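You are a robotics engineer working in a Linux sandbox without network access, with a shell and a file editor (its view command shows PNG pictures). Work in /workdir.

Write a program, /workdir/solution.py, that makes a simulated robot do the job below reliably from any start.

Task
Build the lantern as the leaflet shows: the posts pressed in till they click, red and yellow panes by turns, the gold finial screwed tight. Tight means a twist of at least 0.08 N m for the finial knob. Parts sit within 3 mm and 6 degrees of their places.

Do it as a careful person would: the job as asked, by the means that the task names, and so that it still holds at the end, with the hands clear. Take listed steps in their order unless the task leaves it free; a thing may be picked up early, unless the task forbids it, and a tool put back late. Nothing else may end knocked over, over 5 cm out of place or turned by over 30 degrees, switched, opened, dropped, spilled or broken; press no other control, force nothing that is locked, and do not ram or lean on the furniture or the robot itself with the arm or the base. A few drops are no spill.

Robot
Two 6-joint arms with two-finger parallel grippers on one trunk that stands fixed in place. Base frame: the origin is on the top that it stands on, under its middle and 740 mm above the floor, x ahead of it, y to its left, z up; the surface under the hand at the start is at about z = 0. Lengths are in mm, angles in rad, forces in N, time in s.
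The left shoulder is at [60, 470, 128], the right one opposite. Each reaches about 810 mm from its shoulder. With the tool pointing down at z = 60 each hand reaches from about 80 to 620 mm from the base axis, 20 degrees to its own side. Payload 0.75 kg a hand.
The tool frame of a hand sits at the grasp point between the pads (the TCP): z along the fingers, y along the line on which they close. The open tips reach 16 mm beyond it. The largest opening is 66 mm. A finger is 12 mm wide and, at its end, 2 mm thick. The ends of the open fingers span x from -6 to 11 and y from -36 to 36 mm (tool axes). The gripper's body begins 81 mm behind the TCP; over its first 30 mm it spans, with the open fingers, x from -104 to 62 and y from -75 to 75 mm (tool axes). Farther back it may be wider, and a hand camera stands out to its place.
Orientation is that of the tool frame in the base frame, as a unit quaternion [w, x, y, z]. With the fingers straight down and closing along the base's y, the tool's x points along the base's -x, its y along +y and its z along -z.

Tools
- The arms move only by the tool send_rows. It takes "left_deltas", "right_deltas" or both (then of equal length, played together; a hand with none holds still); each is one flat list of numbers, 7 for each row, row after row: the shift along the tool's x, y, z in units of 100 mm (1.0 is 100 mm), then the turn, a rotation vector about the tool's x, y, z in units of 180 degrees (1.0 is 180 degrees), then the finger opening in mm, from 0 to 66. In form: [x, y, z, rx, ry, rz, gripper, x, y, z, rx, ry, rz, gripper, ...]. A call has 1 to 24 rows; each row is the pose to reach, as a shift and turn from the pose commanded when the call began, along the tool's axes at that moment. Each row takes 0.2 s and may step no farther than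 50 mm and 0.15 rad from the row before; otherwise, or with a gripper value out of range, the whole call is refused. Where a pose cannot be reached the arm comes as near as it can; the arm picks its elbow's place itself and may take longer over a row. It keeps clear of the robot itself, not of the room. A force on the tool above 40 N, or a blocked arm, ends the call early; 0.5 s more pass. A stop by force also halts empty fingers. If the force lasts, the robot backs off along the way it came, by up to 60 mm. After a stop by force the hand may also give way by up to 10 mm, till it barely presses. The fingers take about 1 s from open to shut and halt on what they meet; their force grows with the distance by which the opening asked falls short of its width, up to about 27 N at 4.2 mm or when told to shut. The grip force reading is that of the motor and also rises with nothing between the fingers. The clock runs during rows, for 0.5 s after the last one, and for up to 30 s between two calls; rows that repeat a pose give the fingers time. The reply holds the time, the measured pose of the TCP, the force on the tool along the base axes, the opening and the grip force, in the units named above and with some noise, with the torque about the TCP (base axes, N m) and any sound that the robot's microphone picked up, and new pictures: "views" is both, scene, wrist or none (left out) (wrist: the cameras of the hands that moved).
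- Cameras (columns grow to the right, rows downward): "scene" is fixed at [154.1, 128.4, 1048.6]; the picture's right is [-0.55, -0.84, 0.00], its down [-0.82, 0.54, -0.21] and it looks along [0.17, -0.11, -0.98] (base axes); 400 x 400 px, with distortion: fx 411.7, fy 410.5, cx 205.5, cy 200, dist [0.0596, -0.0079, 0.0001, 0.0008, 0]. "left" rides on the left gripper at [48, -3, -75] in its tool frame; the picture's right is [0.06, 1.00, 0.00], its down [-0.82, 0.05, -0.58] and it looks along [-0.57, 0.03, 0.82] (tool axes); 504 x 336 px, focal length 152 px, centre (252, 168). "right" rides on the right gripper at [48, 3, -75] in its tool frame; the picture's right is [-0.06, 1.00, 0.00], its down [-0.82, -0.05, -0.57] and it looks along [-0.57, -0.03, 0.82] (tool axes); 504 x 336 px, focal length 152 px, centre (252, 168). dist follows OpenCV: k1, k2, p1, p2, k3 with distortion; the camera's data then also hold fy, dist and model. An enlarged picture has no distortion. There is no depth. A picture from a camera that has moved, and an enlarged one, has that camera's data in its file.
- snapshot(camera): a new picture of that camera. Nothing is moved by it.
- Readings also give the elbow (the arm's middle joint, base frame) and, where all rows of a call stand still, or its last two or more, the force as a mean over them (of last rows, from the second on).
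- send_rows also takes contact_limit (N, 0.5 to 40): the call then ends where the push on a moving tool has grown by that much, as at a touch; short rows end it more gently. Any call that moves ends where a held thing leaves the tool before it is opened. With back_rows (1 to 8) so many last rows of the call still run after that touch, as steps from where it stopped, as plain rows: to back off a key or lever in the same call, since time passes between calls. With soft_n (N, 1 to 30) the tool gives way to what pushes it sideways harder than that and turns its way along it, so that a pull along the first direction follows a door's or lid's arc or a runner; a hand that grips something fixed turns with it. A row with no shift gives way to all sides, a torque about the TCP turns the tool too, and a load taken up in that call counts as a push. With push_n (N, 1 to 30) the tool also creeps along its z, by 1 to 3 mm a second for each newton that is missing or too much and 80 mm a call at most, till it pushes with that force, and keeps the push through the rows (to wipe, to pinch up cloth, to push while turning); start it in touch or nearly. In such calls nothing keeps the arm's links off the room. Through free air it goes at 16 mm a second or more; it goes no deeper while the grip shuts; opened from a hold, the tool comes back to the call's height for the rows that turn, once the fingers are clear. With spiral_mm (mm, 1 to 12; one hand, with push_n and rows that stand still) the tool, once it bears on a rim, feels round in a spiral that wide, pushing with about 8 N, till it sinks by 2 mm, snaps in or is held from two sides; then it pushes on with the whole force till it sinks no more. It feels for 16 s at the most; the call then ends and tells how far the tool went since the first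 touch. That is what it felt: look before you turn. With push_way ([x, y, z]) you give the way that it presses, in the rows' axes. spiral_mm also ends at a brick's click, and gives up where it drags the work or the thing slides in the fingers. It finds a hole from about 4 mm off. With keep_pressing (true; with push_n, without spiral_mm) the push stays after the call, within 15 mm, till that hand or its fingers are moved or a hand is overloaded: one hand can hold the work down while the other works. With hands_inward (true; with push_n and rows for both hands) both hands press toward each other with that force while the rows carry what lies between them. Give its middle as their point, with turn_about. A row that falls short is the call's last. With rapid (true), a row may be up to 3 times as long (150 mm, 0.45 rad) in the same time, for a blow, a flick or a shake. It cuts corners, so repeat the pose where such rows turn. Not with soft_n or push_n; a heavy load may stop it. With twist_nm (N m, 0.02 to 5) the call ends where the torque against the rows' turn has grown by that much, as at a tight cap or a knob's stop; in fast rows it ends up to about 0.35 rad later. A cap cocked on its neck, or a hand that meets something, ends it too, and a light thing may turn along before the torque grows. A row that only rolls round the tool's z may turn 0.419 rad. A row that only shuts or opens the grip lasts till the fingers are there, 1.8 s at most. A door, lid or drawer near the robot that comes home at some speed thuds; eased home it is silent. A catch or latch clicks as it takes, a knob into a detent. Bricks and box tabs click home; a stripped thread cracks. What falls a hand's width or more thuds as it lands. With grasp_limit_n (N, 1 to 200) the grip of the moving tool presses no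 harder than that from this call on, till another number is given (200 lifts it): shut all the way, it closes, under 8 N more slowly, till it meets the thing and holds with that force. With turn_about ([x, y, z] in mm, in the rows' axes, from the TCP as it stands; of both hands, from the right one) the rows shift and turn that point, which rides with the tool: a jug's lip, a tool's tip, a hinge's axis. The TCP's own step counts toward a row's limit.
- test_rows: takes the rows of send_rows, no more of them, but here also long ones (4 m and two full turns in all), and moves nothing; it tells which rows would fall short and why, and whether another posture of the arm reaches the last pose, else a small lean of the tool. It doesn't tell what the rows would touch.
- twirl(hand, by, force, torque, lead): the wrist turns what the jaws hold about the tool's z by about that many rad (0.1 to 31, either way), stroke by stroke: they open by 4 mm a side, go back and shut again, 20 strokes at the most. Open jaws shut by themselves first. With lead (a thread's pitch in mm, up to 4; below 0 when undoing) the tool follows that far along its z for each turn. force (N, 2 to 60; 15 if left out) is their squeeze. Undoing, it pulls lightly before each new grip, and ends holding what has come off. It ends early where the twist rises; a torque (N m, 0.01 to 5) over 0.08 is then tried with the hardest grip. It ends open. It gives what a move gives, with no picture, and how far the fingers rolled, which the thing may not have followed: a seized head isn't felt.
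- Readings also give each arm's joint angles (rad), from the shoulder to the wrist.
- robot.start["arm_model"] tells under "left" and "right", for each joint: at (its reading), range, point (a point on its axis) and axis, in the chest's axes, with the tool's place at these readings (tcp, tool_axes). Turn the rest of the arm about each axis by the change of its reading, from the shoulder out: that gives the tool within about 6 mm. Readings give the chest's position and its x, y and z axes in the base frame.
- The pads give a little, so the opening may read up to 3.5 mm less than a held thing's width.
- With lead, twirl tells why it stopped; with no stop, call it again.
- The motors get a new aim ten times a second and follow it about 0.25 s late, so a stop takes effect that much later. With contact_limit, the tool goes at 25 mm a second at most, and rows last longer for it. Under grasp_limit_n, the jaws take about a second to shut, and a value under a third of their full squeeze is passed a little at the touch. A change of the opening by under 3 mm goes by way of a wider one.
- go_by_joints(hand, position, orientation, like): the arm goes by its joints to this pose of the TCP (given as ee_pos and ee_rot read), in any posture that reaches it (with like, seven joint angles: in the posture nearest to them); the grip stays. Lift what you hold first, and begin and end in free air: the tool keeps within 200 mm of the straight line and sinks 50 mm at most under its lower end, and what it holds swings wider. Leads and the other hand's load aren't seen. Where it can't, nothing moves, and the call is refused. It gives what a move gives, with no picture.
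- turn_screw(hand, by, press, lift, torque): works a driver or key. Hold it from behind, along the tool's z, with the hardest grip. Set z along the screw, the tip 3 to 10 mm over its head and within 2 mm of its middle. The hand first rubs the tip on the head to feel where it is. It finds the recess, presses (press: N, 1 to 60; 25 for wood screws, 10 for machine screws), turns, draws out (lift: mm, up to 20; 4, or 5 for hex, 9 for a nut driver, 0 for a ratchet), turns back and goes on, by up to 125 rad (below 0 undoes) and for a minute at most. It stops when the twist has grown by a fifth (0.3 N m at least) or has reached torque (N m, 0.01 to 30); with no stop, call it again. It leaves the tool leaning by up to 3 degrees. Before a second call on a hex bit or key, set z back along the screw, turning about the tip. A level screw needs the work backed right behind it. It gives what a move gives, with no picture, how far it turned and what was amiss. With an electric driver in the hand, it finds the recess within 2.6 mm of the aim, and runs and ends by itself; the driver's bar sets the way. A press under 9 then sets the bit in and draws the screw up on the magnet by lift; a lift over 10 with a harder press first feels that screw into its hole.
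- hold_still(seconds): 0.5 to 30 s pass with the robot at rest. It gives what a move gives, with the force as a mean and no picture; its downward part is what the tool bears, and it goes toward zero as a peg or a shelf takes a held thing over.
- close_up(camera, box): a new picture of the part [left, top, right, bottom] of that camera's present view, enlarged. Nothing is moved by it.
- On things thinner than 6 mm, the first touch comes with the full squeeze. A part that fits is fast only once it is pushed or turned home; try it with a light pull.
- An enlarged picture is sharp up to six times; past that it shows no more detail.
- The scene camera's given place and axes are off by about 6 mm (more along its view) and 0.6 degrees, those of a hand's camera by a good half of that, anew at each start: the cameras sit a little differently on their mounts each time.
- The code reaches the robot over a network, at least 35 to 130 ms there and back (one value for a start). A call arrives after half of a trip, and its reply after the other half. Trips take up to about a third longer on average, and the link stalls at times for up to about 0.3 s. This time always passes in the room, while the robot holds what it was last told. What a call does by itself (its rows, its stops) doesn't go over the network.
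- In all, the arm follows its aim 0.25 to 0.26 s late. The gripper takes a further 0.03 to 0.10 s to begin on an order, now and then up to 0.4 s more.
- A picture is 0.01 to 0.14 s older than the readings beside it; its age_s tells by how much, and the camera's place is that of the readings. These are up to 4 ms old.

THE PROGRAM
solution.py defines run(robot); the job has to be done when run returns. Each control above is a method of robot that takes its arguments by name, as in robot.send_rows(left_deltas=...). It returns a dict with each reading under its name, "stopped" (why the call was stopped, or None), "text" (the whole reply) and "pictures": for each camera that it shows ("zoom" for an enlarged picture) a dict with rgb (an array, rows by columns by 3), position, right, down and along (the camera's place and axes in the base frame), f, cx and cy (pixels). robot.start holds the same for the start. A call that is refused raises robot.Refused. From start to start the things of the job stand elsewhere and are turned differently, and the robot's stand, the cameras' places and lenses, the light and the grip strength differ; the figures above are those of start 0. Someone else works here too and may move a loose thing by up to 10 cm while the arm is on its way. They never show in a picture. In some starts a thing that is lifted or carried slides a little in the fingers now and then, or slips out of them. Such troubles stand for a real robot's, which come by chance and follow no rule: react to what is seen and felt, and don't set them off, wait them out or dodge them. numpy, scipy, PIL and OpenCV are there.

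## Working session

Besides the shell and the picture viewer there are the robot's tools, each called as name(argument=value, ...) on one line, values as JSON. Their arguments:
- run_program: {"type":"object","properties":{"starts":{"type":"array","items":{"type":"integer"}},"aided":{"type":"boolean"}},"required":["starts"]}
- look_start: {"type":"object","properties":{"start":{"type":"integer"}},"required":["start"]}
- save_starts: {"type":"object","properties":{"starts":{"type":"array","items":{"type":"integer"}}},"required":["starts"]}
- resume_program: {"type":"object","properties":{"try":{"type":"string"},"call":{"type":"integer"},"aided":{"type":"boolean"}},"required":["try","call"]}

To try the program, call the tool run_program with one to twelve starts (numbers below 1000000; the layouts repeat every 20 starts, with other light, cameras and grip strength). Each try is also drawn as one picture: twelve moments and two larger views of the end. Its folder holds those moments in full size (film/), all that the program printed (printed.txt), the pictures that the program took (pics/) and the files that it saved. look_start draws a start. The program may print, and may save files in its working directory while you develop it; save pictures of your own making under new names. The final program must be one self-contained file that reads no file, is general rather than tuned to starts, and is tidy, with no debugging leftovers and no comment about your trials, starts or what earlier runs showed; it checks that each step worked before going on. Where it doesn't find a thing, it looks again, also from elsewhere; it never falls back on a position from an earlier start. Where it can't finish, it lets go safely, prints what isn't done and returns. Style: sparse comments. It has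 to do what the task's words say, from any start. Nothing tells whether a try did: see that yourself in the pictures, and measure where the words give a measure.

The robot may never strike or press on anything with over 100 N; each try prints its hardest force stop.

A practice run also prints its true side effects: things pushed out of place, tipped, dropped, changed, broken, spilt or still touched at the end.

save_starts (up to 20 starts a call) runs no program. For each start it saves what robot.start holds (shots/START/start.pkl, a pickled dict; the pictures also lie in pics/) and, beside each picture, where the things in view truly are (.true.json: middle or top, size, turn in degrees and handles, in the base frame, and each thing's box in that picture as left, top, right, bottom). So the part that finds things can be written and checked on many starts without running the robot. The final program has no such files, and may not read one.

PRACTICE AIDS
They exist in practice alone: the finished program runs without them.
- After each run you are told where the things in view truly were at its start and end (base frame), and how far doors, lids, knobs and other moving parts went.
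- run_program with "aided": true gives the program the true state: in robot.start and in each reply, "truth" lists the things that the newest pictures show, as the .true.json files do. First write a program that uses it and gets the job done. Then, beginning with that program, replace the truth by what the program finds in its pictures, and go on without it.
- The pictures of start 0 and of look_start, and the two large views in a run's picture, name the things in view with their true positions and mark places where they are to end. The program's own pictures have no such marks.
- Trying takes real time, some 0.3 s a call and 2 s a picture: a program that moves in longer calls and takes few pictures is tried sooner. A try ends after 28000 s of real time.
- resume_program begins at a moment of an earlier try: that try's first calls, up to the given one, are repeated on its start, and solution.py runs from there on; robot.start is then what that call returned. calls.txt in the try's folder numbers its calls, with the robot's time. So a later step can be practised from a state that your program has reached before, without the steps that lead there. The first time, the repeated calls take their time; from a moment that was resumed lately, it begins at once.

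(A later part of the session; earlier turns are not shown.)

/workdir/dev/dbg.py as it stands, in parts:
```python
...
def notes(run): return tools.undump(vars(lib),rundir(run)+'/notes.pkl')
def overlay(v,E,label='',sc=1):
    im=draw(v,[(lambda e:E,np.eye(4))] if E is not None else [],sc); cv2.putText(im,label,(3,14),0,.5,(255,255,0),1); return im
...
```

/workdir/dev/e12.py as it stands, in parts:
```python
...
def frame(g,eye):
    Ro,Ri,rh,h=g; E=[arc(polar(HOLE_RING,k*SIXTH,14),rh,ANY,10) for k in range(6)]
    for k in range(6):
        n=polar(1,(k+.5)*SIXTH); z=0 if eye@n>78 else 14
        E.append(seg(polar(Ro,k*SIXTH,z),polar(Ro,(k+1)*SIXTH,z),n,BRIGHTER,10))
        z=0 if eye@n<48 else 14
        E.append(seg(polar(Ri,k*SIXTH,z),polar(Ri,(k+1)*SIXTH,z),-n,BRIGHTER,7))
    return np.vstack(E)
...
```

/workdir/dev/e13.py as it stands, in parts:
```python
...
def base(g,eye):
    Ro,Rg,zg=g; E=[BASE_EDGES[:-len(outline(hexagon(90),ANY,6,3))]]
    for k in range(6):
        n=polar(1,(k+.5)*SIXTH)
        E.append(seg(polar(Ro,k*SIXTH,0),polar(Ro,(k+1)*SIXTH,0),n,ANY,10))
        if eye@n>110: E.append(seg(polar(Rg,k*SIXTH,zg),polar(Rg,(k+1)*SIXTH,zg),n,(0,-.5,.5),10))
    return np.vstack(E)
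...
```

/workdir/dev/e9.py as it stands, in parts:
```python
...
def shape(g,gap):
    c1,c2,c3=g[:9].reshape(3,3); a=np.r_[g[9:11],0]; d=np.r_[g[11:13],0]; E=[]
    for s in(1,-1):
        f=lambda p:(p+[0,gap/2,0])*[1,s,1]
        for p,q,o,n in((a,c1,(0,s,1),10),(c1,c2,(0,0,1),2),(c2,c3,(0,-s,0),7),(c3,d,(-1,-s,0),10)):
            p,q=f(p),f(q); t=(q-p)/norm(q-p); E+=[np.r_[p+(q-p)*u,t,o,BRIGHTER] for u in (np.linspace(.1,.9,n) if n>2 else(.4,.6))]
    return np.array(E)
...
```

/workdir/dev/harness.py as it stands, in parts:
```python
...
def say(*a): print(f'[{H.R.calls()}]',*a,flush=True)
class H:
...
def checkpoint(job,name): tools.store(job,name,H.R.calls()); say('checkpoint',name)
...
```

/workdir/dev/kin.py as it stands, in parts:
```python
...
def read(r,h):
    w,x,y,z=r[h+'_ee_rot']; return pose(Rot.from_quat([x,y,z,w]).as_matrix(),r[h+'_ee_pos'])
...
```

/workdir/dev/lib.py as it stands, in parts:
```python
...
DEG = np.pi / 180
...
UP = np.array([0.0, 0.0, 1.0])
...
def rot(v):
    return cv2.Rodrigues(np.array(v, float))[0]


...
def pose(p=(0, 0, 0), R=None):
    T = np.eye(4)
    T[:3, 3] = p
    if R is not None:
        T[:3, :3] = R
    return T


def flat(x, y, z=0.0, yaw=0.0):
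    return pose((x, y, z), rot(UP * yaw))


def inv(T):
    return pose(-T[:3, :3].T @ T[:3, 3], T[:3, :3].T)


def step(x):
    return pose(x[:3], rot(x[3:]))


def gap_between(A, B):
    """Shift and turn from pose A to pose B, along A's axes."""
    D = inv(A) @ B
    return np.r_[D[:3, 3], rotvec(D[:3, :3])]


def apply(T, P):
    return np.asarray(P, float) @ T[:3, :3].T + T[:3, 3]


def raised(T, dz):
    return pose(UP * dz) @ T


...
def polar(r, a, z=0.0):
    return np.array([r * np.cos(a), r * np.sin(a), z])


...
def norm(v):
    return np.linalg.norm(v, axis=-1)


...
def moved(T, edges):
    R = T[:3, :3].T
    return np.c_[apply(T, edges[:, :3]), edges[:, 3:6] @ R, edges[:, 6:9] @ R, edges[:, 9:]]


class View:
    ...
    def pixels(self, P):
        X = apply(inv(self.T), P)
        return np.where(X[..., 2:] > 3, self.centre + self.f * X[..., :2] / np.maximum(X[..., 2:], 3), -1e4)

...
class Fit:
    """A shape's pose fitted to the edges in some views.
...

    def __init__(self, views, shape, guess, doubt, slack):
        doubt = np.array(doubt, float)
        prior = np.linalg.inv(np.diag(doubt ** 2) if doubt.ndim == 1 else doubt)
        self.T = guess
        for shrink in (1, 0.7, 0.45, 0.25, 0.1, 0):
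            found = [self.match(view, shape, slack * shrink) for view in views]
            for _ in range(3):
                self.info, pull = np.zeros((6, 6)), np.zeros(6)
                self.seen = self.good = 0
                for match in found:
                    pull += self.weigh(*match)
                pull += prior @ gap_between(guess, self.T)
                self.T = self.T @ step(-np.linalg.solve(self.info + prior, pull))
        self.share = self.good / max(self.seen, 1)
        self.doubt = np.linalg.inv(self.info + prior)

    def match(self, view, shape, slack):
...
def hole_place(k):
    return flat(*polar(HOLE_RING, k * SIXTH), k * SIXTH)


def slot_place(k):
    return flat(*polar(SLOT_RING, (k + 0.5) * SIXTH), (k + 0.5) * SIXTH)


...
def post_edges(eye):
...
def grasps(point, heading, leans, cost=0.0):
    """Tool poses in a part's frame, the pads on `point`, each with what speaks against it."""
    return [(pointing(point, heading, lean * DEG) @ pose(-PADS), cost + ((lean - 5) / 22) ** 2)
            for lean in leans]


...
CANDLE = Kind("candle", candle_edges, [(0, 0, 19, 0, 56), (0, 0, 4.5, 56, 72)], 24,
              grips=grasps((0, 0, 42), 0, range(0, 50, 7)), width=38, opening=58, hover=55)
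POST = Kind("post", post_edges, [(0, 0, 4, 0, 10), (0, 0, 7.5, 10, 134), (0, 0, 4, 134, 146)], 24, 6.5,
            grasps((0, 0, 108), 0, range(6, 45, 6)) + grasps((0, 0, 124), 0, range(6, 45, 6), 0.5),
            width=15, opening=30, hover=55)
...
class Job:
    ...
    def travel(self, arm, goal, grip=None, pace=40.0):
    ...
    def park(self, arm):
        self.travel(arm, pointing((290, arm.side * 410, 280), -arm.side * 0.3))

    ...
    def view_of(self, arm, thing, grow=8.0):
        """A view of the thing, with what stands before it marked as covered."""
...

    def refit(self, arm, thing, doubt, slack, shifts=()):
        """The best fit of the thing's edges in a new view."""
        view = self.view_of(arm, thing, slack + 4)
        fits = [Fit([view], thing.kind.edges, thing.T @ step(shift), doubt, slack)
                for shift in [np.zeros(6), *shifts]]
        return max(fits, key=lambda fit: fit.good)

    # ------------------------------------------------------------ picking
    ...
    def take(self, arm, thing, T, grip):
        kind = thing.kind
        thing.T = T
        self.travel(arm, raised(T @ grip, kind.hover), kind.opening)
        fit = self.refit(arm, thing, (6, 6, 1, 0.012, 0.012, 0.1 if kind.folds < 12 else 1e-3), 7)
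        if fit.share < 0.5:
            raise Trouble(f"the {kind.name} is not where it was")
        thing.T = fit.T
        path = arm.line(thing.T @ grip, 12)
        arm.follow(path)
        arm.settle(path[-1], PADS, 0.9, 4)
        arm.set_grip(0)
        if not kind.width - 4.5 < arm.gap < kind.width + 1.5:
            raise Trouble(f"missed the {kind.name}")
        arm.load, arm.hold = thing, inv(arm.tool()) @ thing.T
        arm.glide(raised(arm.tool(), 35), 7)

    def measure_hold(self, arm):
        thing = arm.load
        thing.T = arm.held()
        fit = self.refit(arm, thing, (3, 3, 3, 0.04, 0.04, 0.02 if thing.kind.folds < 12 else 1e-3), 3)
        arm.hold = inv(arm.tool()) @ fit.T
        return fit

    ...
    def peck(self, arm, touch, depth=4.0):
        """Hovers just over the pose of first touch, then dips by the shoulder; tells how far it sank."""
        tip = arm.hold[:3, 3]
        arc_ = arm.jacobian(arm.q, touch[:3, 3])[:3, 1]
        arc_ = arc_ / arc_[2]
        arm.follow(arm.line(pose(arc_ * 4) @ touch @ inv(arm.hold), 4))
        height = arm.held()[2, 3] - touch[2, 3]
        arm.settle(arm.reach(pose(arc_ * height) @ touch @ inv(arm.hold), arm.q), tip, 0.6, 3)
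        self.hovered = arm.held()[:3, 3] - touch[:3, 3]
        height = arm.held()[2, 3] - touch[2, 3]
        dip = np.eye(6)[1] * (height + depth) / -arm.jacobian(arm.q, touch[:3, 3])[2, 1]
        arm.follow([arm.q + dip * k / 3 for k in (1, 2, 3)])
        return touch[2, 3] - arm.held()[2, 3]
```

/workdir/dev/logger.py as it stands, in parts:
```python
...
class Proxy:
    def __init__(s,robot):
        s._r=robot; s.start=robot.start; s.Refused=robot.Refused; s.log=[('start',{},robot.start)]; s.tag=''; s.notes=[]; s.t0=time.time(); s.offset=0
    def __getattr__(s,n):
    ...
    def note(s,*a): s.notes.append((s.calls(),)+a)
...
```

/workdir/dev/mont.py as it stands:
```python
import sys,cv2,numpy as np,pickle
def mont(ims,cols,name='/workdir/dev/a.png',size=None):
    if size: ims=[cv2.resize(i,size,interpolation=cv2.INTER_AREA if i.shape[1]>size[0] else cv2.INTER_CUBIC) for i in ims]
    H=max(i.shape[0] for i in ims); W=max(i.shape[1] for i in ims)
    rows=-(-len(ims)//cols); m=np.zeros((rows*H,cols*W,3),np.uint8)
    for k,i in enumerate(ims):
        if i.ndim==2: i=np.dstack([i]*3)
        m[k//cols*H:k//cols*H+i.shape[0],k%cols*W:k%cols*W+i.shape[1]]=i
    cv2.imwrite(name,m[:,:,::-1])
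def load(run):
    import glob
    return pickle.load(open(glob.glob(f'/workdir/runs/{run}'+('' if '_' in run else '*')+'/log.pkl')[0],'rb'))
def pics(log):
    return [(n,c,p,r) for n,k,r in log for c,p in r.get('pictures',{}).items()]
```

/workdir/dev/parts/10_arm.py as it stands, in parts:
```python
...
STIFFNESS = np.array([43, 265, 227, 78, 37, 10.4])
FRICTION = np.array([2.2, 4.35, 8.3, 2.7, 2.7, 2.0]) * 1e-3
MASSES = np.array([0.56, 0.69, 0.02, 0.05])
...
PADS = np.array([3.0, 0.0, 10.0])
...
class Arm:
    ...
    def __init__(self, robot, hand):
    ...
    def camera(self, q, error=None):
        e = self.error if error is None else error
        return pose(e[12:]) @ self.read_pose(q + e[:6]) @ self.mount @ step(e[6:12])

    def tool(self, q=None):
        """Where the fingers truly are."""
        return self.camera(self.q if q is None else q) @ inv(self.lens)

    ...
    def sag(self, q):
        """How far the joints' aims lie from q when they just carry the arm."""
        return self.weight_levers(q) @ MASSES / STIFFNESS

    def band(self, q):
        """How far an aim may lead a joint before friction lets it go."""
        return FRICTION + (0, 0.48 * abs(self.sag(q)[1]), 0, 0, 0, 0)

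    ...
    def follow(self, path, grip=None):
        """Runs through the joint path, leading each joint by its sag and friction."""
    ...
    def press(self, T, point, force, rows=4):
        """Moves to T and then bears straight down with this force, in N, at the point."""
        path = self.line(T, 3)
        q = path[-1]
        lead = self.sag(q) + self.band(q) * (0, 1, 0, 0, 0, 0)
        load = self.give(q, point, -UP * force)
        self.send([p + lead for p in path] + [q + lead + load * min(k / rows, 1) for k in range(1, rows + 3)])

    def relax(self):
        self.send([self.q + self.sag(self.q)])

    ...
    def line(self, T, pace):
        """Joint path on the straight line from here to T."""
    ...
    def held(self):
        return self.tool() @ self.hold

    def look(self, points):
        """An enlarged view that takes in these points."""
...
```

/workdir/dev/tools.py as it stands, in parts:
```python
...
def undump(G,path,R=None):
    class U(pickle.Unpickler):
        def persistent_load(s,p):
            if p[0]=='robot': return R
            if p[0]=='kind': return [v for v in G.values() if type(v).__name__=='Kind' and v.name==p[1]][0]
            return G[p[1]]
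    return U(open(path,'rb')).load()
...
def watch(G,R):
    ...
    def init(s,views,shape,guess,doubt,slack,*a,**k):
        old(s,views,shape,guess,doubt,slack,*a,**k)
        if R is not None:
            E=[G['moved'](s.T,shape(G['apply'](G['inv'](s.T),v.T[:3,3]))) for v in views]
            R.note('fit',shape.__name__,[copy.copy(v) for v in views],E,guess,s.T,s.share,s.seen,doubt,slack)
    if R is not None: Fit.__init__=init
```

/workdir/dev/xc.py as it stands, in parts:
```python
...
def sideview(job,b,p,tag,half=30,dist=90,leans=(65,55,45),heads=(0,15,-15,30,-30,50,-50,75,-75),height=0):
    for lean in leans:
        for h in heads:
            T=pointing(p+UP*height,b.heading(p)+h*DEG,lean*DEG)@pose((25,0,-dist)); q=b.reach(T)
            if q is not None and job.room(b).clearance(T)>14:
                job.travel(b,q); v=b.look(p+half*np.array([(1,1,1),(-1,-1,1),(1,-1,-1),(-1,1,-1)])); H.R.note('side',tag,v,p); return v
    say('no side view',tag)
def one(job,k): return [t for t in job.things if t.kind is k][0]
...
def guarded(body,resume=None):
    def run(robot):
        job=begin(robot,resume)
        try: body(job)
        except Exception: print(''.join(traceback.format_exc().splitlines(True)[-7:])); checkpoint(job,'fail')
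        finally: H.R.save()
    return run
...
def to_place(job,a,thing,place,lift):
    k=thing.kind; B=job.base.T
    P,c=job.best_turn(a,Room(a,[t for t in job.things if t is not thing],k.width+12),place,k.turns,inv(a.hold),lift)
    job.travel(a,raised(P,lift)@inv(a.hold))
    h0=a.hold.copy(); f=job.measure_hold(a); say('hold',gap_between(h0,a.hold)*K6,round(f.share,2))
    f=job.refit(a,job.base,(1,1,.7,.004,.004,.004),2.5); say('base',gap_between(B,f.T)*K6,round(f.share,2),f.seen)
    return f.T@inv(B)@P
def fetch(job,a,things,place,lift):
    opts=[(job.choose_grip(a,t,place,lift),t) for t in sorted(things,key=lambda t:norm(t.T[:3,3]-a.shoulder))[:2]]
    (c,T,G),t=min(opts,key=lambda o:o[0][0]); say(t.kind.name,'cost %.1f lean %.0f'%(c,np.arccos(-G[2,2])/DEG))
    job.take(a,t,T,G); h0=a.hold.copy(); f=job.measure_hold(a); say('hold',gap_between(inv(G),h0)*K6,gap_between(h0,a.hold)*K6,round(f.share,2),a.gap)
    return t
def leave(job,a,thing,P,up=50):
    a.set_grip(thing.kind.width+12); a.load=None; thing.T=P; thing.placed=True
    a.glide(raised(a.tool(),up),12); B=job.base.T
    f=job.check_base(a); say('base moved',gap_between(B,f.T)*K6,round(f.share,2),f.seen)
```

View /workdir/dev/a.png

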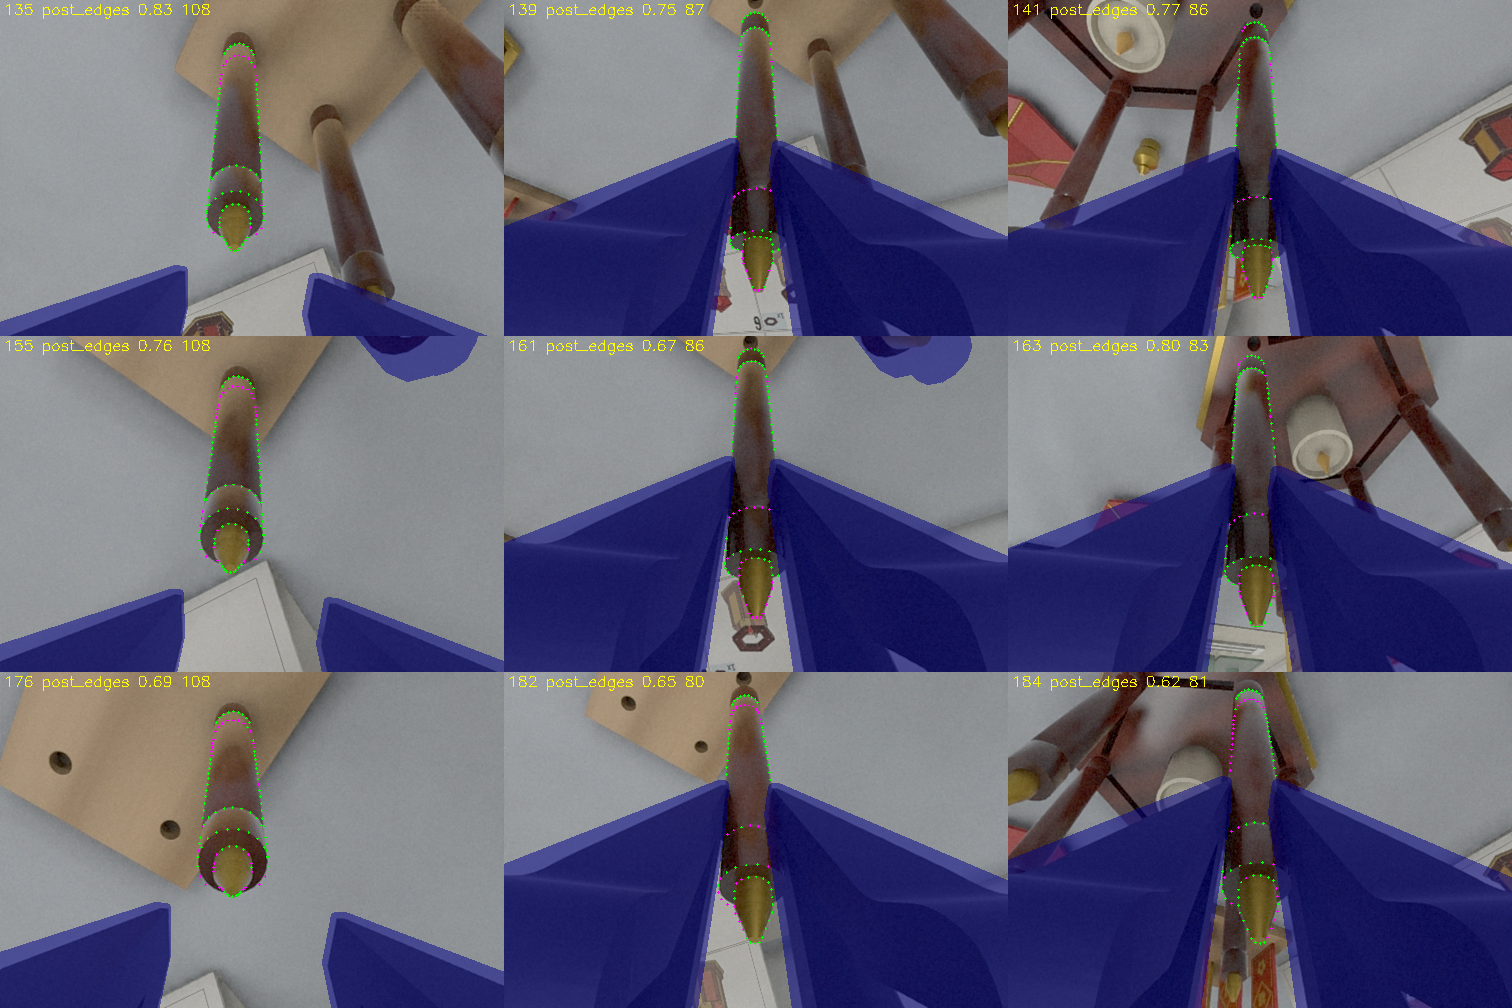

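```bash
cd /workdir/dev; cat > t1.py <<'E'
from dbg import *
import time
N=notes('015')
F=[n for n in N if n[1]=='fit' and n[2]=='post_edges']
ims=[]
for n in F:
    v=n[3][0]; G=n[5]; out=[]
    eye=apply(inv(G),v.T[:3,3]); w=np.cross(UP,eye); w/=norm(w)
    t0=time.time()
    for a in (0,-1.5,1.5,-3,3):
        g=G@pose(UP*130)@pose((0,0,0),rot(w*a*DEG))@pose(-UP*130)
        f=Fit([v],post_edges,g,n[9],n[10]); out.append((f.good,a,f))
    best=max(out,key=lambda o:o[0])[2]
    print(n[0],[(o[0],round(norm(o[2].T[:3,3]-best.T[:3,3]),1)) for o in out],(best.T[:3,3]-n[6][:3,3]),best.T[:3,2]*57.3,round(best.T[2,3],1),round(time.time()-t0,2))
    im=overlay(v,moved(best.T,post_edges(apply(inv(best.T),v.T[:3,3]))),sc=3); u=(v.pixels(best.T[:3,3]+UP*15)*3).astype(int); y=max(0,u[1]-90)
    ims.append(im[y:y+240,u[0]-110:u[0]+110])
mont(ims,6)
E
python3 t1.py
```

```text
76 [(73, np.float64(3.8)), (69, np.float64(6.4)), (74, np.float64(0.0)), (62, np.float64(8.9)), (73, np.float64(3.1))] [ 3.46 -1.52  0.17] [-1.45  1.19 57.27] 5.1 0.22
81 [(60, np.float64(0.3)), (60, np.float64(0.4)), (60, np.float64(0.1)), (45, np.float64(5.9)), (61, np.float64(0.0))] [ 0.22 -0.19  0.04] [-0.71  0.58 57.29] 37.4 0.11
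83 [(58, np.float64(0.4)), (60, np.float64(0.0)), (59, np.float64(0.5)), (44, np.float64(5.7)), (55, np.float64(4.6))] [ 0.08  0.38 -0.09] [ 0.14 -1.38 57.28] 55.6 0.11
97 [(91, np.float64(0.3)), (94, np.float64(0.0)), (87, np.float64(6.0)), (93, np.float64(0.3)), (88, np.float64(6.0))] [ 0.03 -0.03 -0.29] [ 0.05  0.21 57.3 ] 4.7 0.13
102 [(59, np.float64(0.0)), (45, np.float64(3.9)), (59, np.float64(0.1)), (39, np.float64(6.6)), (58, np.float64(0.1))] [ 0. -0. -0.] [ 0.11  0.97 57.29] 37.7 0.11
104 [(62, np.float64(0.0)), (62, np.float64(0.2)), (62, np.float64(0.2)), (45, np.float64(5.0)), (53, np.float64(3.7))] [ 0.  0. -0.] [ 0.09 -0.25 57.3 ] 55.1 0.1
116 [(85, np.float64(5.0)), (94, np.float64(0.0)), (85, np.float64(5.2)), (93, np.float64(0.2)), (84, np.float64(5.3))] [-4.57  1.7  -1.24] [ 0.21  0.04 57.3 ] 3.7 0.13
120 [(69, np.float64(0.0)), (69, np.float64(0.0)), (56, np.float64(8.5)), (69, np.float64(0.1)), (55, np.float64(8.5))] [ 0. -0.  0.] [-0.27 -0.04 57.3 ] 37.6 0.1
123 [(62, np.float64(0.0)), (61, np.float64(0.0)), (62, np.float64(0.0)), (39, np.float64(7.4)), (56, np.float64(8.5))] [0. 0. 0.] [ 0.06 -0.11 57.3 ] 51.1 0.1
135 [(90, np.float64(4.6)), (93, np.float64(0.0)), (90, np.float64(4.7)), (93, np.float64(0.2)), (90, np.float64(4.8))] [-3.53  2.69 -1.28] [ 0.14  0.09 57.3 ] 4.2 0.13
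139 [(65, np.float64(0.0)), (65, np.float64(0.0)), (54, np.float64(7.2)), (65, np.float64(0.1)), (54, np.float64(7.2))] [0. 0. 0.] [ 0.35  0.3  57.3 ] 36.2 0.1
141 [(66, np.float64(0.0)), (66, np.float64(0.1)), (66, np.float64(0.0)), (49, np.float64(6.8)), (61, np.float64(7.3))] [-0.  0.  0.] [ 0.07 -0.05 57.3 ] 55.3 0.1
155 [(82, np.float64(3.9)), (94, np.float64(0.0)), (81, np.float64(4.0)), (94, np.float64(0.2)), (79, np.float64(4.0))] [-2.86  2.3  -1.23] [ 0.13  0.13 57.3 ] 4.0 0.15
161 [(58, np.float64(0.0)), (57, np.float64(0.0)), (52, np.float64(6.0)), (57, np.float64(0.1)), (52, np.float64(6.1))] [0. 0. 0.] [ 0.18  0.34 57.3 ] 36.7 0.1
163 [(66, np.float64(0.0)), (66, np.float64(0.0)), (53, np.float64(6.2)), (46, np.float64(8.4)), (52, np.float64(6.3))] [0. 0. 0.] [ 0.05  0.42 57.3 ] 55.4 0.1
176 [(75, np.float64(3.4)), (76, np.float64(3.3)), (75, np.float64(3.5)), (89, np.float64(0.0)), (74, np.float64(3.6))] [-2.53  1.75 -1.52] [ 0.22  0.19 57.3 ] 3.8 0.15
182 [(52, np.float64(5.0)), (61, np.float64(0.0)), (52, np.float64(5.1)), (61, np.float64(0.0)), (52, np.float64(5.1))] [-4.17  2.44 -1.39] [ 0.07  0.37 57.3 ] 37.9 0.1
184 [(50, np.float64(5.2)), (72, np.float64(0.0)), (50, np.float64(5.2)), (72, np.float64(0.0)), (54, np.float64(11.5))] [-3.4   3.78 -0.95] [ 1.68 -1.79 57.25] 56.1 0.1
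```

View /workdir/dev/a.png

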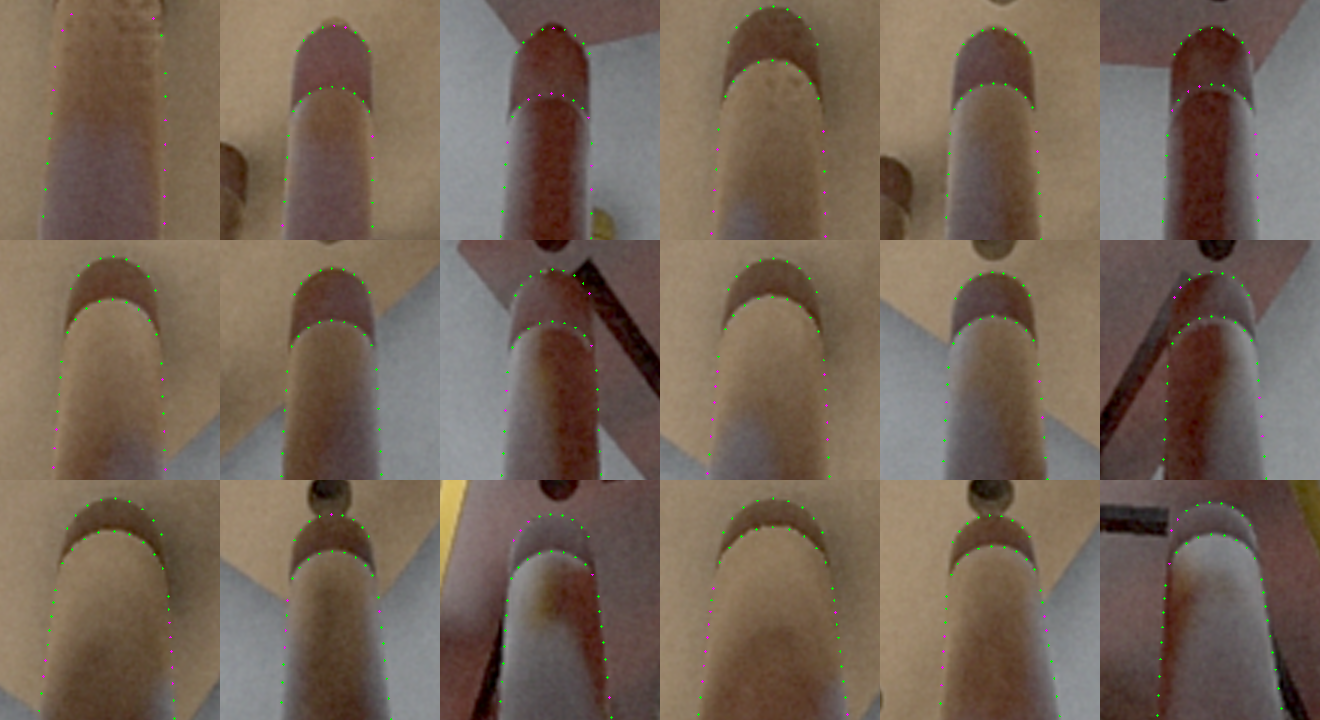

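```bash
cd /workdir/dev; cat > t2.py <<'E'
from dbg import *
N=notes('015'); L=load('015')
job,_=tools.undump(vars(lib),'/workdir/runs/015_start0/cp_candle.pkl')
a=job.left
rows=[]
for n in N:
    if n[1]=='follow' and n[2]=='left':
        _,_,h,q0,path,q1,known,ld=n
        P=np.vstack([q0,path]); mv=P[-1]-P[-2]; tot=P[-1]-P[0]
        err=(q1-P[-1])*1e3
        d=a.tool(q1)[:3,3]-a.tool(P[-1])[:3,3]
        rows.append((n[0],len(path),np.sign(mv),tot*1e3,err,d,a.sag(q1)*1e3,a.band(q1)*1e3,ld))
for r in rows[:60]: print(r[0],r[1],r[3].round(0),'err',r[4].round(1),'d',r[5].round(1),'b',r[7][1].round(1),r[8])
for j in range(6):
    for s in(1,-1):
        e=np.array([r[4][j] for r in rows if r[2][j]==s and abs(r[3][j])>2]); print(j,s,len(e),e.mean().round(2),e.std().round(2))
E
python3 t2.py; cat basepos.py | head -20
```

```text
46 15 [ 657. 1162. -973.  -25. -554.  129.] err [  4.4   4.8 -12.5  -4.8   5.3   7.5] d [-0.6 -2.2  1.3] b 14.5 None
48 5 [   4.    1.  189.   -2. -204.    9.] err [-1.1 -0.   2.6 -0.8 -1.1  3.3] d [ 0.4  0.8 -0.9] b 14.4 None
52 5 [ -0. -26. -70.   2.  96.  -4.] err [ 0.   3.1  5.1  1.  -6.1 -3.2] d [-0.2 -0.  -3.4] b 14.4 candle
54 10 [ 289. -172.  241.  -27.  -48.   91.] err [-1.3  2.6  7.7  4.4 -6.7 -4. ] d [-0.3  0.7 -3.9] b 13.5 candle
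58 2 [ 1. 15.  1. -5. -9.  4.] err [-1.2  0.1  3.   1.1 -3.8 -2.1] d [ 0.5  0.2 -0.9] b 13.6 candle
60 1 [ 1.  6.  0. -1. -5.  3.] err [-1.2  2.3 -0.5 -0.6 -1.6 -2.8] d [ 0.9  0.  -1. ] b 13.6 candle
64 3 [ 0. 12.  0.  0.  0.  0.] err [-1.4 -0.1  1.8  0.9 -7.  -1. ] d [ 0.9 -0.6 -0.1] b 13.7 candle
71 5 [  -0.  -38. -103.    5.  141.   -9.] err [-0.5  4.1 -2.1  4.1 -1.4 -1.9] d [-0.1 -0.8 -1.6] b 13.6 None
72 6 [ -15. -318.  197.   50.  124. -165.] err [ 1.2  2.2 -1.4 -0.6 -2.   2.7] d [-0.2 -1.  -0.5] b 11.8 None
75 13 [-646. -449.  760.  157. -576. -257.] err [ -5.3   0.2   2.   13.9  -0.3 -15.1] d [ 0.   0.6 -0.6] b 8.5 None
77 5 [  11.   68.  133.   60. -205.  -58.] err [-0.1  5.2 -6.   6.2  1.3 -4.7] d [ 1.2 -1.3  0.1] b 8.7 None
80 5 [ -0. -54. -71. -47. 123.  54.] err [ 0.6  4.   1.6 -2.2 -2.4  2.3] d [ 0.  0. -2.] b 8.6 post
82 18 [  654.   787. -1192.   -92.   402.   134.] err [ 2.6  3.4 -9.7 -1.4  5.5 -0.5] d [-1.1 -1.3  1.2] b 13.9 post
85 4 [ -4. -22. 105.  11. -98. -13.] err [-3.7  7.9  2.6  2.7 -6.8 -8. ] d [ 2.2 -0.1 -5.3] b 13.8 post
86 1 [ 4. -4.  4. -2. -3.  7.] err [-3.1  3.6 -1.1  1.  -5.6 -6.6] d [ 2.2 -0.5 -1.2] b 13.8 post
89 3 [0. 9. 0. 0. 0. 0.] err [-1.6 -0.1 -1.7  3.8 -3.2 -5. ] d [ 0.8 -0.6  1.2] b 13.9 post
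93 5 [  -0.  -11. -148.  -13.  158.   21.] err [-1.7  2.8 -2.4  2.2  0.5 -4.4] d [ 0.9 -0.2 -0.8] b 13.8 None
94 6 [ -13. -355.  391. -101.  239.  151.] err [-1.8  2.6  4.1 -0.7 -7.2 -2.3] d [ 1.3 -0.3 -2.3] b 11.8 None
96 12 [-542. -266.  508.   41. -415.  -75.] err [ 1.9  1.4 -7.7 -2.6  1.7  0.9] d [ 1.  -1.4  2.2] b 9.9 None
98 5 [   6.   52.  142.   11. -193.   -4.] err [-0.8  3.  -5.6  7.7  2.3 -7.8] d [ 0.7 -1.2  0.5] b 10.0 None
101 5 [ -0. -43. -71.  -8. 114.  10.] err [ 1.9  3.3  2.   4.7 -2.  -2.8] d [-0.9 -1.1 -2. ] b 9.9 post
103 16 [  487.   672. -1096.  -103.   435.   174.] err [ 2.5 -1.   0.9 -2.1 -0.   3.8] d [-1.1 -0.4  0.3] b 14.1 post
106 3 [ -3. -13.  83.   1. -74.  -1.] err [-2.  13.2 -0.1  3.2 -4.4 -4.1] d [ 1.1 -0.7 -7.9] b 14.2 post
107 1 [  2. -10.   8.  -3.  -7.   5.] err [-1.6  1.5 12.2  4.6 -8.7 -4.7] d [-0.1  0.6 -5. ] b 14.1 post
108 3 [0. 5. 0. 0. 0. 0.] err [ 0.1 -0.6  0.9  0.  -5.1 -0. ] d [ 0.2 -0.7  0.5] b 14.1 post
112 5 [  -0.   15. -195.    4.  179.   -9.] err [-0.4  2.6 -4.2  0.8 -1.7  1.3] d [ 0.5 -0.9  0.2] b 14.2 None
113 11 [  52. -437.  587.   44.   16.  -89.] err [ 2.2  4.   2.2 -2.2 -5.4 -1.3] d [-0.3 -1.1 -2.5] b 11.8 None
115 14 [-683. -244.  449.  -32. -273.   83.] err [-1.2  0.3 -3.5  1.4 -3.3 -3.9] d [ 1.4 -0.4  1.4] b 10.1 None
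117 5 [  11.   29.  176.  -22. -239.   34.] err [ 2.3  0.6  2.9 -6.  -2.3  6.4] d [-0.5 -0.  -1.1] b 10.0 None
119 5 [  0. -41. -73.   7. 114.  -9.] err [-0.9  3.3  1.2 -1.9 -4.5 -2.9] d [ 0.8  0.3 -1.5] b 9.9 post
122 21 [ 781.  510. -811.   59.  303. -123.] err [-0.8  6.7  1.8  0.5 -6.9  3. ] d [ 0.7 -1.1 -4.1] b 13.4 post
125 3 [ -0.  -4.  51.   2. -49.  -4.] err [-0.1  3.1 -1.6 -1.7  1.8  2.2] d [ 0.4  0.  -1.4] b 13.4 post
126 1 [  0.   1.   8.   2. -13.  -2.] err [-0.1  6.5 -3.3  1.2  3.5  2.4] d [-0.1 -0.2 -2.9] b 13.4 post
127 3 [0. 9. 0. 0. 0. 0.] err [-2.2 -0.7 -0.1  2.  -1.6 -2. ] d [ 1.  -0.   0.6] b 13.4 post
131 5 [  -0.   -8. -154.   -1.  161.    2.] err [ 0.3  4.4  0.3 -3.2 -5.7  3.4] d [ 0.7 -1.1 -2.2] b 13.4 None
132 10 [-112. -279.  322.   -4.   59.   13.] err [-0.1  0.8  4.5 -2.4 -5.6 -1.3] d [ 0.5 -0.1 -1.7] b 11.8 None
134 12 [-475.    1.   93.   -2.  -58.   15.] err [-0.1 -0.1  1.1  1.7 -0.7 -1.6] d [-0.3 -0.1 -0.3] b 11.8 None
136 5 [   9.   10.  184.   -6. -232.   14.] err [-2.   1.7  3.2  5.6 -5.2 -6.9] d [ 0.1  0.  -1.6] b 11.7 None
138 5 [ -0. -29. -78.   0. 107.  -0.] err [ 0.1  7.1 -1.5 -0.2 -3.9  1.5] d [ 1.  -0.9 -2.7] b 11.6 post
140 8 [ 355.  279. -503.   -9.  223.    3.] err [ 1.1 -1.2  0.4 -1.1  1.1  2.9] d [-0.5  0.1  0.5] b 13.4 post
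143 4 [ -3.  -1.  62.  -0. -60.  -3.] err [-1.1  0.9 -3.   1.6  2.1 -2.7] d [ 0.4 -0.   0.4] b 13.4 post
144 2 [  1.   3.  10.  -2. -13.   3.] err [ 0.6  5.3  0.2  1.9  1.  -0.9] d [-0.6 -0.2 -3.2] b 13.4 post
147 3 [0. 7. 0. 0. 0. 0.] err [ 0.7  0.  -0.2  0.6  0.2  0. ] d [-0.4 -0.3  0.1] b 13.4 post
151 5 [  -0.   -2. -164.    1.  166.   -2.] err [-0.1 -3.3  7.6 -0.6 -6.4 -1.5] d [ 0.   0.3 -0.4] b 13.4 None
152 9 [ 115. -280.  354.   10.  -72.  -17.] err [ 1.9  7.6 -4.4  1.2 -1.9  4.7] d [-0.4 -2.1 -2.1] b 11.8 None
154 13 [-571.  179. -200.   16.  162.  -88.] err [-3.8  4.5 -6.8  3.6  2.9 -1. ] d [ 1.5  0.5 -0.2] b 12.9 None
156 5 [  10.  -18.  222.    1. -236.    3.] err [-3.9  4.9  3.3  5.4 -1.8 -1.6] d [ 0.2  1.2 -3.6] b 12.8 None
160 5 [ -0. -18. -88.  -1. 107.   3.] err [-0.6  1.   5.6 -1.1 -7.1  2.9] d [ 0.4  0.4 -2.1] b 12.7 post
162 11 [639.  14. -83. -13.  70.  26.] err [  1.9   8.7 -13.5   1.1   3.9   2.2] d [-0.5 -2.6 -0.1] b 12.9 post
165 3 [ -2.   4.  51.  -1. -46.  -4.] err [-1.6  0.3 -1.3  0.8  0.5 -3. ] d [0.7 0.  0.3] b 12.9 post
166 2 [  2.   4.   8.  -1. -11.   3.] err [-1.2  3.  -2.9  0.9  4.5 -2.8] d [ 0.4  0.3 -0.8] b 12.9 post
168 3 [ 0. 15.  0.  0.  0.  0.] err [0.3 0.8 0.1 0.1 0.2 1. ] d [-0.2 -0.  -0.4] b 13.0 post
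172 5 [  -0.  -10. -151.   -1.  161.    2.] err [ 0.   6.8 -0.8 -2.4 -3.7  5. ] d [ 0.8 -1.  -3.2] b 12.9 None
173 11 [ -75. -197.  225.   -8. -149.   42.] err [ 1.6  5.5  2.8 -4.6 -4.5  2.7] d [ 0.3 -0.7 -3.5] b 11.8 None
175 13 [-628.   99.  -89.   19.  232. -144.] err [-0.5 -2.7  6.5  1.3 -7.3 -1.5] d [-0.  -0.  -0.6] b 12.4 None
177 5 [   5.   -4.  193.    6. -213.    1.] err [-0.8  4.5 -1.8 -2.2 -1.2  3.9] d [ 1.   0.3 -1.6] b 12.3 None
181 5 [ -0. -20. -87.  -1. 107.   2.] err [-0.3  5.6 -5.9  0.5 -1.3  0.9] d [ 1.5 -0.9 -0.8] b 12.3 post
183 10 [ 573.  176. -340.  -23.  209.  224.] err [-1.7 -6.4  4.2  3.1  2.  -1.8] d [-0.4  1.4  2. ] b 13.3 post
186 4 [  2.   1.  63.  -2. -61.   1.] err [ 0.9  3.1 -1.4 -1.5 -0.4  0.4] d [ 0.1 -0.5 -1.2] b 13.3 post
187 1 [ -1.   0.   9.   2. -11.  -0.] err [ 0.6  2.7 -2.2  0.4 -1.8  0.4] d [ 0.  -0.9 -0.7] b 13.3 post
0 1 25 -0.19 2.31
0 -1 8 -0.88 1.63
1 1 40 0.31 4.13
1 -1 28 4.79 2.8
2 1 33 0.39 3.72
2 -1 26 -1.17 5.46
3 1 15 2.05 4.41
3 -1 22 0.28 3.11
4 1 23 -2.53 3.47
4 -1 35 -1.9 3.67
5 1 28 -0.29 3.75
5 -1 18 -2.45 4.29
from kin import *
from mont import *
def project(p,P):
    X=(P-p['position'])@np.array([p['right'],p['down'],p['along']]).T
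    x,y=X[...,0]/X[...,2],X[...,1]/X[...,2]
    if 'dist' in p:
        k1,k2,p1,p2,k3=p['dist']; r=x*x+y*y; g=1+k1*r+k2*r*r+k3*r**3
        x,y=x*g+2*p1*x*y+p2*(r+2*x*x),y*g+p1*(r+2*y*y)+2*p2*x*y
    return np.stack([p['cx']+p['f']*x,p['cy']+p.get('fy',p['f'])*y],-1)
ims=[]
for s in range(20):
    p=pickle.load(open(f'../shots/{s}/start.pkl','rb'))['pictures']['scene']
    X,Y=np.meshgrid(np.arange(450,130,-1.),np.arange(100,-220,-1.),indexing='ij')
    uv=project(p,np.stack([X,Y,X*0+30],-1)).astype(np.float32)-.5
    im=cv2.remap(p['rgb'],uv[...,0],uv[...,1],cv2.INTER_CUBIC)
    im=np.clip(im*1.6,0,255).astype(np.uint8)
    for x in range(150,450,50): cv2.line(im,(0,450-x),(320,450-x),(0,255,0) if x==300 else (0,120,0))
    for y in range(-200,100,50): cv2.line(im,(100-y,0),(100-y,320),(0,255,0) if y==0 else (0,120,0))
    cv2.putText(im,str(s),(5,20),0,0.7,(255,255,0),2)
    ims.append(im)
```

```bash
cd /workdir/dev; python3 - <<'E'
import re
p='parts/70_handle.py'; s=open(p).read()
s=s.replace('''    def refit(self, arm, thing, doubt, slack, shifts=()):
        """The best fit of the thing's edges in a new view."""
        view = self.view_of(arm, thing, slack + 4)
        fits = [Fit([view], thing.kind.edges, thing.T @ step(shift), doubt, slack)
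                for shift in [np.zeros(6), *shifts]]
        return max(fits, key=lambda fit: fit.good)
''','''    def refit(self, arm, thing, doubt, slack, nudges=()):
        """The best fit of the thing's edges in a new view, starting also from nudged poses."""
        view = self.view_of(arm, thing, slack + 4)
        fits = [Fit([view], thing.kind.edges, thing.T, doubt, slack, nudge @ thing.T)
                for nudge in [np.eye(4), *nudges]]
        return max(fits, key=lambda fit: fit.merit)

    def refit_resting(self, arm, thing, reach=6.0):
        away = thing.T[:3, 3] - arm.camera(arm.q)[:3, 3]
        nudges = [pose(polar(d * reach, np.arctan2(away[1], away[0]))) for d in (-1, -0.5, 0.5, 1)]
        doubt = (reach, reach, 1.5, 0.005, 0.005, 0.1 if thing.kind.folds < 12 else 1e-3)
        return self.refit(arm, thing, doubt, reach, nudges)
''')
s=s.replace('''        fit = self.refit(arm, thing, (6, 6, 1, 0.012, 0.012, 0.1 if kind.folds < 12 else 1e-3), 7)
''','''        fit = self.refit_resting(arm, thing)
''')
s=s.replace('''        fit = self.refit(arm, thing, (3, 3, 3, 0.04, 0.04, 0.02 if thing.kind.folds < 12 else 1e-3), 3)
''','''        pads = arm.tool() @ pose(PADS)
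        lever = carried(inv(thing.T) @ pads) * (3, 0.7, 3, 0.012, 0.05, 0.012)
        nudges = [pads @ step((0, 0, 0, 0, a * DEG, 0)) @ inv(pads) for a in (-3, -1.5, 1.5, 3)]
        fit = self.refit(arm, thing, lever @ lever.T, 3, nudges)
''')
s=s.replace("arm.follow(arm.line(pose(arc_ * 4) @ touch","arm.follow(arm.line(pose(arc_ * 5) @ touch")
open(p,'w').write(s)
p='parts/20_vision.py'; s=open(p).read()
s=s.replace("def __init__(self, views, shape, guess, doubt, slack):","def __init__(self, views, shape, guess, doubt, slack, start=None):")
s=s.replace("        self.T = guess\n","        self.T = guess if start is None else start\n")
s=s.replace("        self.doubt = np.linalg.inv(self.info + prior)\n","        off = gap_between(guess, self.T)\n        self.merit = self.good - 0.5 * off @ prior @ off\n        self.doubt = np.linalg.inv(self.info + prior)\n")
open(p,'w').write(s)
p='parts/00_head.py'; s=open(p).read()
s=s.replace('''def apply(T, P):''','''def carried(T):
    """The matrix that gives a small shift and turn of frame T as one of its parent frame."""
    R = T[:3, :3]
    return np.block([[R, np.cross(T[:3, 3], R.T).T], [np.zeros((3, 3)), R]])


def apply(T, P):''')
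open(p,'w').write(s)
p='parts/30_shapes.py'; s=open(p).read()
s=s.replace("24, 6.5,\n            grasps((0, 0, 108), 0, range(6, 45, 6)) + grasps((0, 0, 124), 0, range(6, 45, 6), 0.5)","24, 5,\n            grasps((0, 0, 108), 0, range(12, 45, 6))")
open(p,'w').write(s)
p='parts/10_arm.py'; s=open(p).read()
s=s.replace("FRICTION = np.array([2.2, 4.35,","FRICTION = np.array([2.2, 5.6,").replace("@ MASSES / STIFFNESS","@ MASSES / STIFFNESS + (0, -0.0018, 0, 0, 0.001, 0)")
open(p,'w').write(s)
p='tools.py'; s=open(p).read()
s=s.replace("R.note('fit',shape.__name__,[copy.copy(v) for v in views],E,guess,s.T,s.share,s.seen,doubt,slack)","key=[id(v) for v in views]+[shape.__name__]\n            if getattr(R,'_key',None)==key and R.notes[-1][1]=='fit':\n                if R.notes[-1][-1]>=s.merit: return\n                R.notes.pop()\n            R._key=key; R._keep=views\n            R.note('fit',shape.__name__,[copy.copy(v) for v in views],E,guess,s.T,s.share,s.seen,doubt,slack,s.merit)")
open(p,'w').write(s)
p='logger.py'; s=open(p).read()
s=s.replace("s.offset=0","s.offset=0; s._key=None")
open(p,'w').write(s)
E
cat > b8.py <<'E'
def body(job):
    a,b=job.arms
    t=one(job,CANDLE); place=raised(job.base.T,-12)
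    fetch(job,a,[t],place,32); P=to_place(job,a,t,place,32); p=P[:3,3]+UP*12; tip=lambda: (a.held()[:3,3]-p).round(1)
    for k in range(12):
        d=job.peck(a,raised(P,12)); say('peck',job.hovered.round(1),tip())
        if d>2: break
    else: return
    for F in(1,): a.press(P@inv(a.hold),a.hold[:3,3],F); say('press',F,tip())
    a.relax()
    leave(job,a,t,P)
    order=sorted(range(6),key=lambda k:-norm((job.base.T@hole_place(k))[:3,3]-a.shoulder))
    for n,k in enumerate(order):
        place=raised(job.base.T@hole_place(k),-10)
        post=fetch(job,a,[t for t in job.things if t.kind is POST and not t.placed],place,35)
        P=to_place(job,a,post,place,35); p=P[:3,3]+UP*10
        a.heard=''
        for k in range(8):
            d=job.peck(a,raised(P,10)); say('peck',job.hovered.round(1),tip())
            if d>2: break
        else: return
        for F in(1,3,5,8,12):
            a.press(P@inv(a.hold),a.hold[:3,3],F); say('press',F,tip(),a.heard)
            if a.heard: break
        else: return
        a.relax()
        leave(job,a,post,P)
    job.park(a); checkpoint(job,'posts')
    k=max(range(6),key=lambda k:norm((job.base.T@slot_place(k))[:3,3]-b.shoulder))
    place=raised(job.base.T@slot_place(k),-10)
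    t=fetch(job,b,[t for t in job.things if t.colour=='red'],place,15)
    checkpoint(job,'pane')
    job.travel(b,flat(440,-110,60,50*DEG)@inv(b.hold)); job.measure_hold(b)
    p=b.held()[:3,3]
    sideview(job,a,p,'pane',30,dist=70,leans=(75,65,55),heads=(0,15,-15,30,-30))
    job.travel(b,flat(440,-110,60,120*DEG)@inv(b.hold)); job.measure_hold(b); p=b.held()[:3,3]
    v=a.look(p+15*np.array([(1,1,1),(-1,-1,1),(1,-1,-1),(-1,1,-1)])); H.R.note('side','pane2',v,p)
    v=a.look(p+90*np.array([(1,1,1.5),(-1,-1,1),(1,-1,-.2),(-1,1,-.2)])); H.R.note('side','pane3',v,p)
run=guarded(body,'/workdir/runs/010_start0/cp_cal.pkl')
E
cat xc.py b8.py > x8.py; ./build.sh x8.py; python3 - <<'E'
import sys; sys.path.insert(0,'/workdir/dev')
from lib import *
T=step(np.array([10,20,30,.1,.4,-.3])); d=np.array([1,2,3,.01,.02,.03])*1e-2
print(carried(T)@d, gap_between(np.eye(4),T@step(d)@inv(T)))
E
```

```text
[0.02729812 0.01707296 0.02024897 0.00025958 0.00011712 0.00024269] [0.02729723 0.01707364 0.02024958 0.00025958 0.00011712 0.00024269]
```

resume_program(try="010_start0", call=45)

```text
start 0: the program ran to its end; ended at 352 s after 158 calls; force stops 0; side effects: lantern pane is still touched; picture: runs/016_start0/film.png
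truly, at the start (base frame, mm): electric candle middle [451.0, -21.0, 36.0], turned -78.0 degrees; red pane middle [397.0, -265.0, 71.0], turned -86.0 degrees; red pane middle [438.0, -262.0, 71.0], turned -86.0 degrees; yellow pane middle [443.0, -342.0, 71.0], turned -86.0 degrees; red pane middle [483.0, -260.0, 71.0], turned -86.0 degrees; yellow pane middle [488.0, -339.0, 71.0], turned -86.0 degrees; lantern frame middle [191.0, 188.0, 7.0], turned -35.0 degrees; lantern roof middle [187.0, -296.0, 35.0], turned 13.0 degrees; lantern post middle [404.0, 239.0, 79.0], turned 110.0 degrees; lantern post middle [422.0, 190.0, 79.0], turned 110.0 degrees; lantern post middle [440.0, 142.0, 79.0], turned 110.0 degrees; lantern post middle [453.0, 257.0, 79.0], turned 110.0 degrees; lantern post middle [471.0, 208.0, 79.0], turned 110.0 degrees; lantern post middle [489.0, 160.0, 79.0], turned 110.0 degrees; finial knob middle [326.0, -220.0, 22.0], turned 84.0 degrees; post holder middle [447.0, 199.0, 9.0], turned -70.0 degrees
truly, at the end (base frame, mm): electric candle middle [285.0, -71.0, 54.0], turned -106.0 degrees; red pane middle [445.0, -107.0, 127.0], turned 30.0 degrees; yellow pane middle [399.0, -345.0, 71.0], turned -86.0 degrees; red pane middle [438.0, -262.0, 71.0], turned -86.0 degrees; yellow pane middle [443.0, -342.0, 71.0], turned -86.0 degrees; red pane middle [483.0, -260.0, 71.0], turned -86.0 degrees; yellow pane middle [488.0, -339.0, 71.0], turned -86.0 degrees; lantern frame middle [191.0, 188.0, 7.0], turned -35.0 degrees; lantern roof middle [187.0, -296.0, 35.0], turned 13.0 degrees; lantern post middle [285.0, -138.0, 92.0], turned 75.0 degrees; lantern post middle [344.0, -104.0, 92.0], turned 90.0 degrees; lantern post middle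 [344.0, -36.0, 92.0], turned 90.0 degrees; lantern post middle [226.0, -104.0, 92.0], turned 60.0 degrees; lantern post middle [285.0, -2.0, 92.0], turned 90.0 degrees; lantern post middle [226.0, -36.0, 92.0], turned 75.0 degrees; finial knob middle [326.0, -220.0, 22.0], turned 84.0 degrees
-0.    0.06] 0.98 317
[66] post cost 2.1 lean 36
[74] hold [-0.39  0.93  0.02  0.33 -0.07  0.84] [ 1.6  -0.25  0.1  -0.18 -0.65  0.03] 0.67 13.7
[76] hold [-0.35  0.21  0.12  0.09  0.27  0.01] 0.59
[77] base [-0.28  0.09 -0.03  0.   -0.01 -0.02] 1.0 48
[82] peck [-0.7  0.3  4.3] [ 0.   0.7 -2.3]
[83] press 1 [  0.8  -0.9 -12.1] snap
[88] base moved [-0.51  0.16 -0.36 -0.01 -0.03 -0.11] 0.99 290
[88] post cost 1.9 lean 30
[95] hold [ 0.88  0.08  0.98  0.17 -0.42  0.09] [ 0.45  0.39  0.13 -0.12 -0.34  0.04] 0.7 13.7
[97] hold [-0.1   0.03  0.09  0.03  0.01  0.  ] 0.78
[98] base [ 0.51  0.01  0.07 -0.   -0.    0.02] 1.0 66
[103] peck [ 0.7 -1.2  5.3] [ 0.3 -0.2 -5.2]
[104] press 1 [  1.   -1.7 -12.3] snap
[109] base moved [ 0.21 -0.29  0.02 -0.02 -0.01  0.12] 1.0 266
[109] post cost 0.8 lean 24
[116] hold [ 0.77  1.12  0.75  0.3  -0.14 -0.08] [ 0.43 -0.17  0.14  0.02 -0.17  0.02] 0.82 13.7
[119] hold [-0.14  0.09 -0.05  0.03  0.1   0.01] 0.64
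[120] base [-0.17 -0.14  0.11 -0.02 -0.   -0.04] 0.96 139
[122] peck [ 0.5 -0.1  3.7] [ 0.4  0.4 -4.1]
[123] press 1 [  1.   -1.6 -12.3] snap
[128] base moved [-0.28  0.13  0.05  0.01  0.01  0.18] 0.98 242
[128] post cost 0.5 lean 18
[134] hold [ 0.02 -0.31  0.74  0.06  0.09 -0.05] [ 0.53  0.6   0.06 -0.11 -0.12  0.03] 0.73 13.7
[136] hold [-0.33 -0.08  0.05 -0.02  0.09  0.02] 0.81
[137] base [ 0.08  0.09 -0.33  0.02  0.03 -0.02] 1.0 142
[142] peck [ 0.7 -0.7  5.5] [-0.   0.8 -4.5]
[143] press 1 [  1.   -0.8 -12.2] snap
[148] base moved [-0.13 -0.16 -0.19  0.    0.02 -0.09] 0.98 217
[148] post cost 0.1 lean 12
[155] hold [-0.01 -0.32 -0.76  0.08  0.09 -0.12] [ 0.31 -0.14  0.05 -0.53  0.06  0.02] 0.78 13.7
[157] hold [-0.22 -0.22  0.52 -0.07 -0.23  0.01] 0.77
[158] base [-0.01  0.05  0.22  0.11 -0.    0.05] 0.93 148
[161] peck [ 0.6 -1.2  4.2] [ 0.2  0.6 -4.7]
[162] press 1 [  0.3  -1.1 -12.4] snap
[167] base moved [0.13 0.16 0.12 0.   0.01 0.01] 0.98 173
[167] post cost 0.1 lean 12
[174] hold [-1.35  0.05 -0.12 -0.16  0.36  0.06] [-0.22  0.07 -0.1   0.03 -0.14  0.01] 0.69 13.7
[176] hold [-0.31  0.16  0.15  0.1   0.05  0.03] 0.89
[177] base [ 0.02  0.64 -0.87 -0.02 -0.04 -0.01] 0.98 111
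[180] peck [ 0.4 -1.2  4.6] [ 0.3  0.2 -4.8]
[181] press 1 [  0.8  -1.4 -11.3] snap
[186] base moved [-0.29  0.23 -0.34  0.05  0.01 -0.02] 0.98 109
[187] checkpoint posts
[187] pane cost 1.0 lean 0
[194] hold [ 1.01 -0.55  0.65  0.02 -0.16  0.16] [-0.65 -2.43  1.86 -0.47  0.16 -0.01] 0.86 4.0
[194] checkpoint pane
real time 262 calls 203
```

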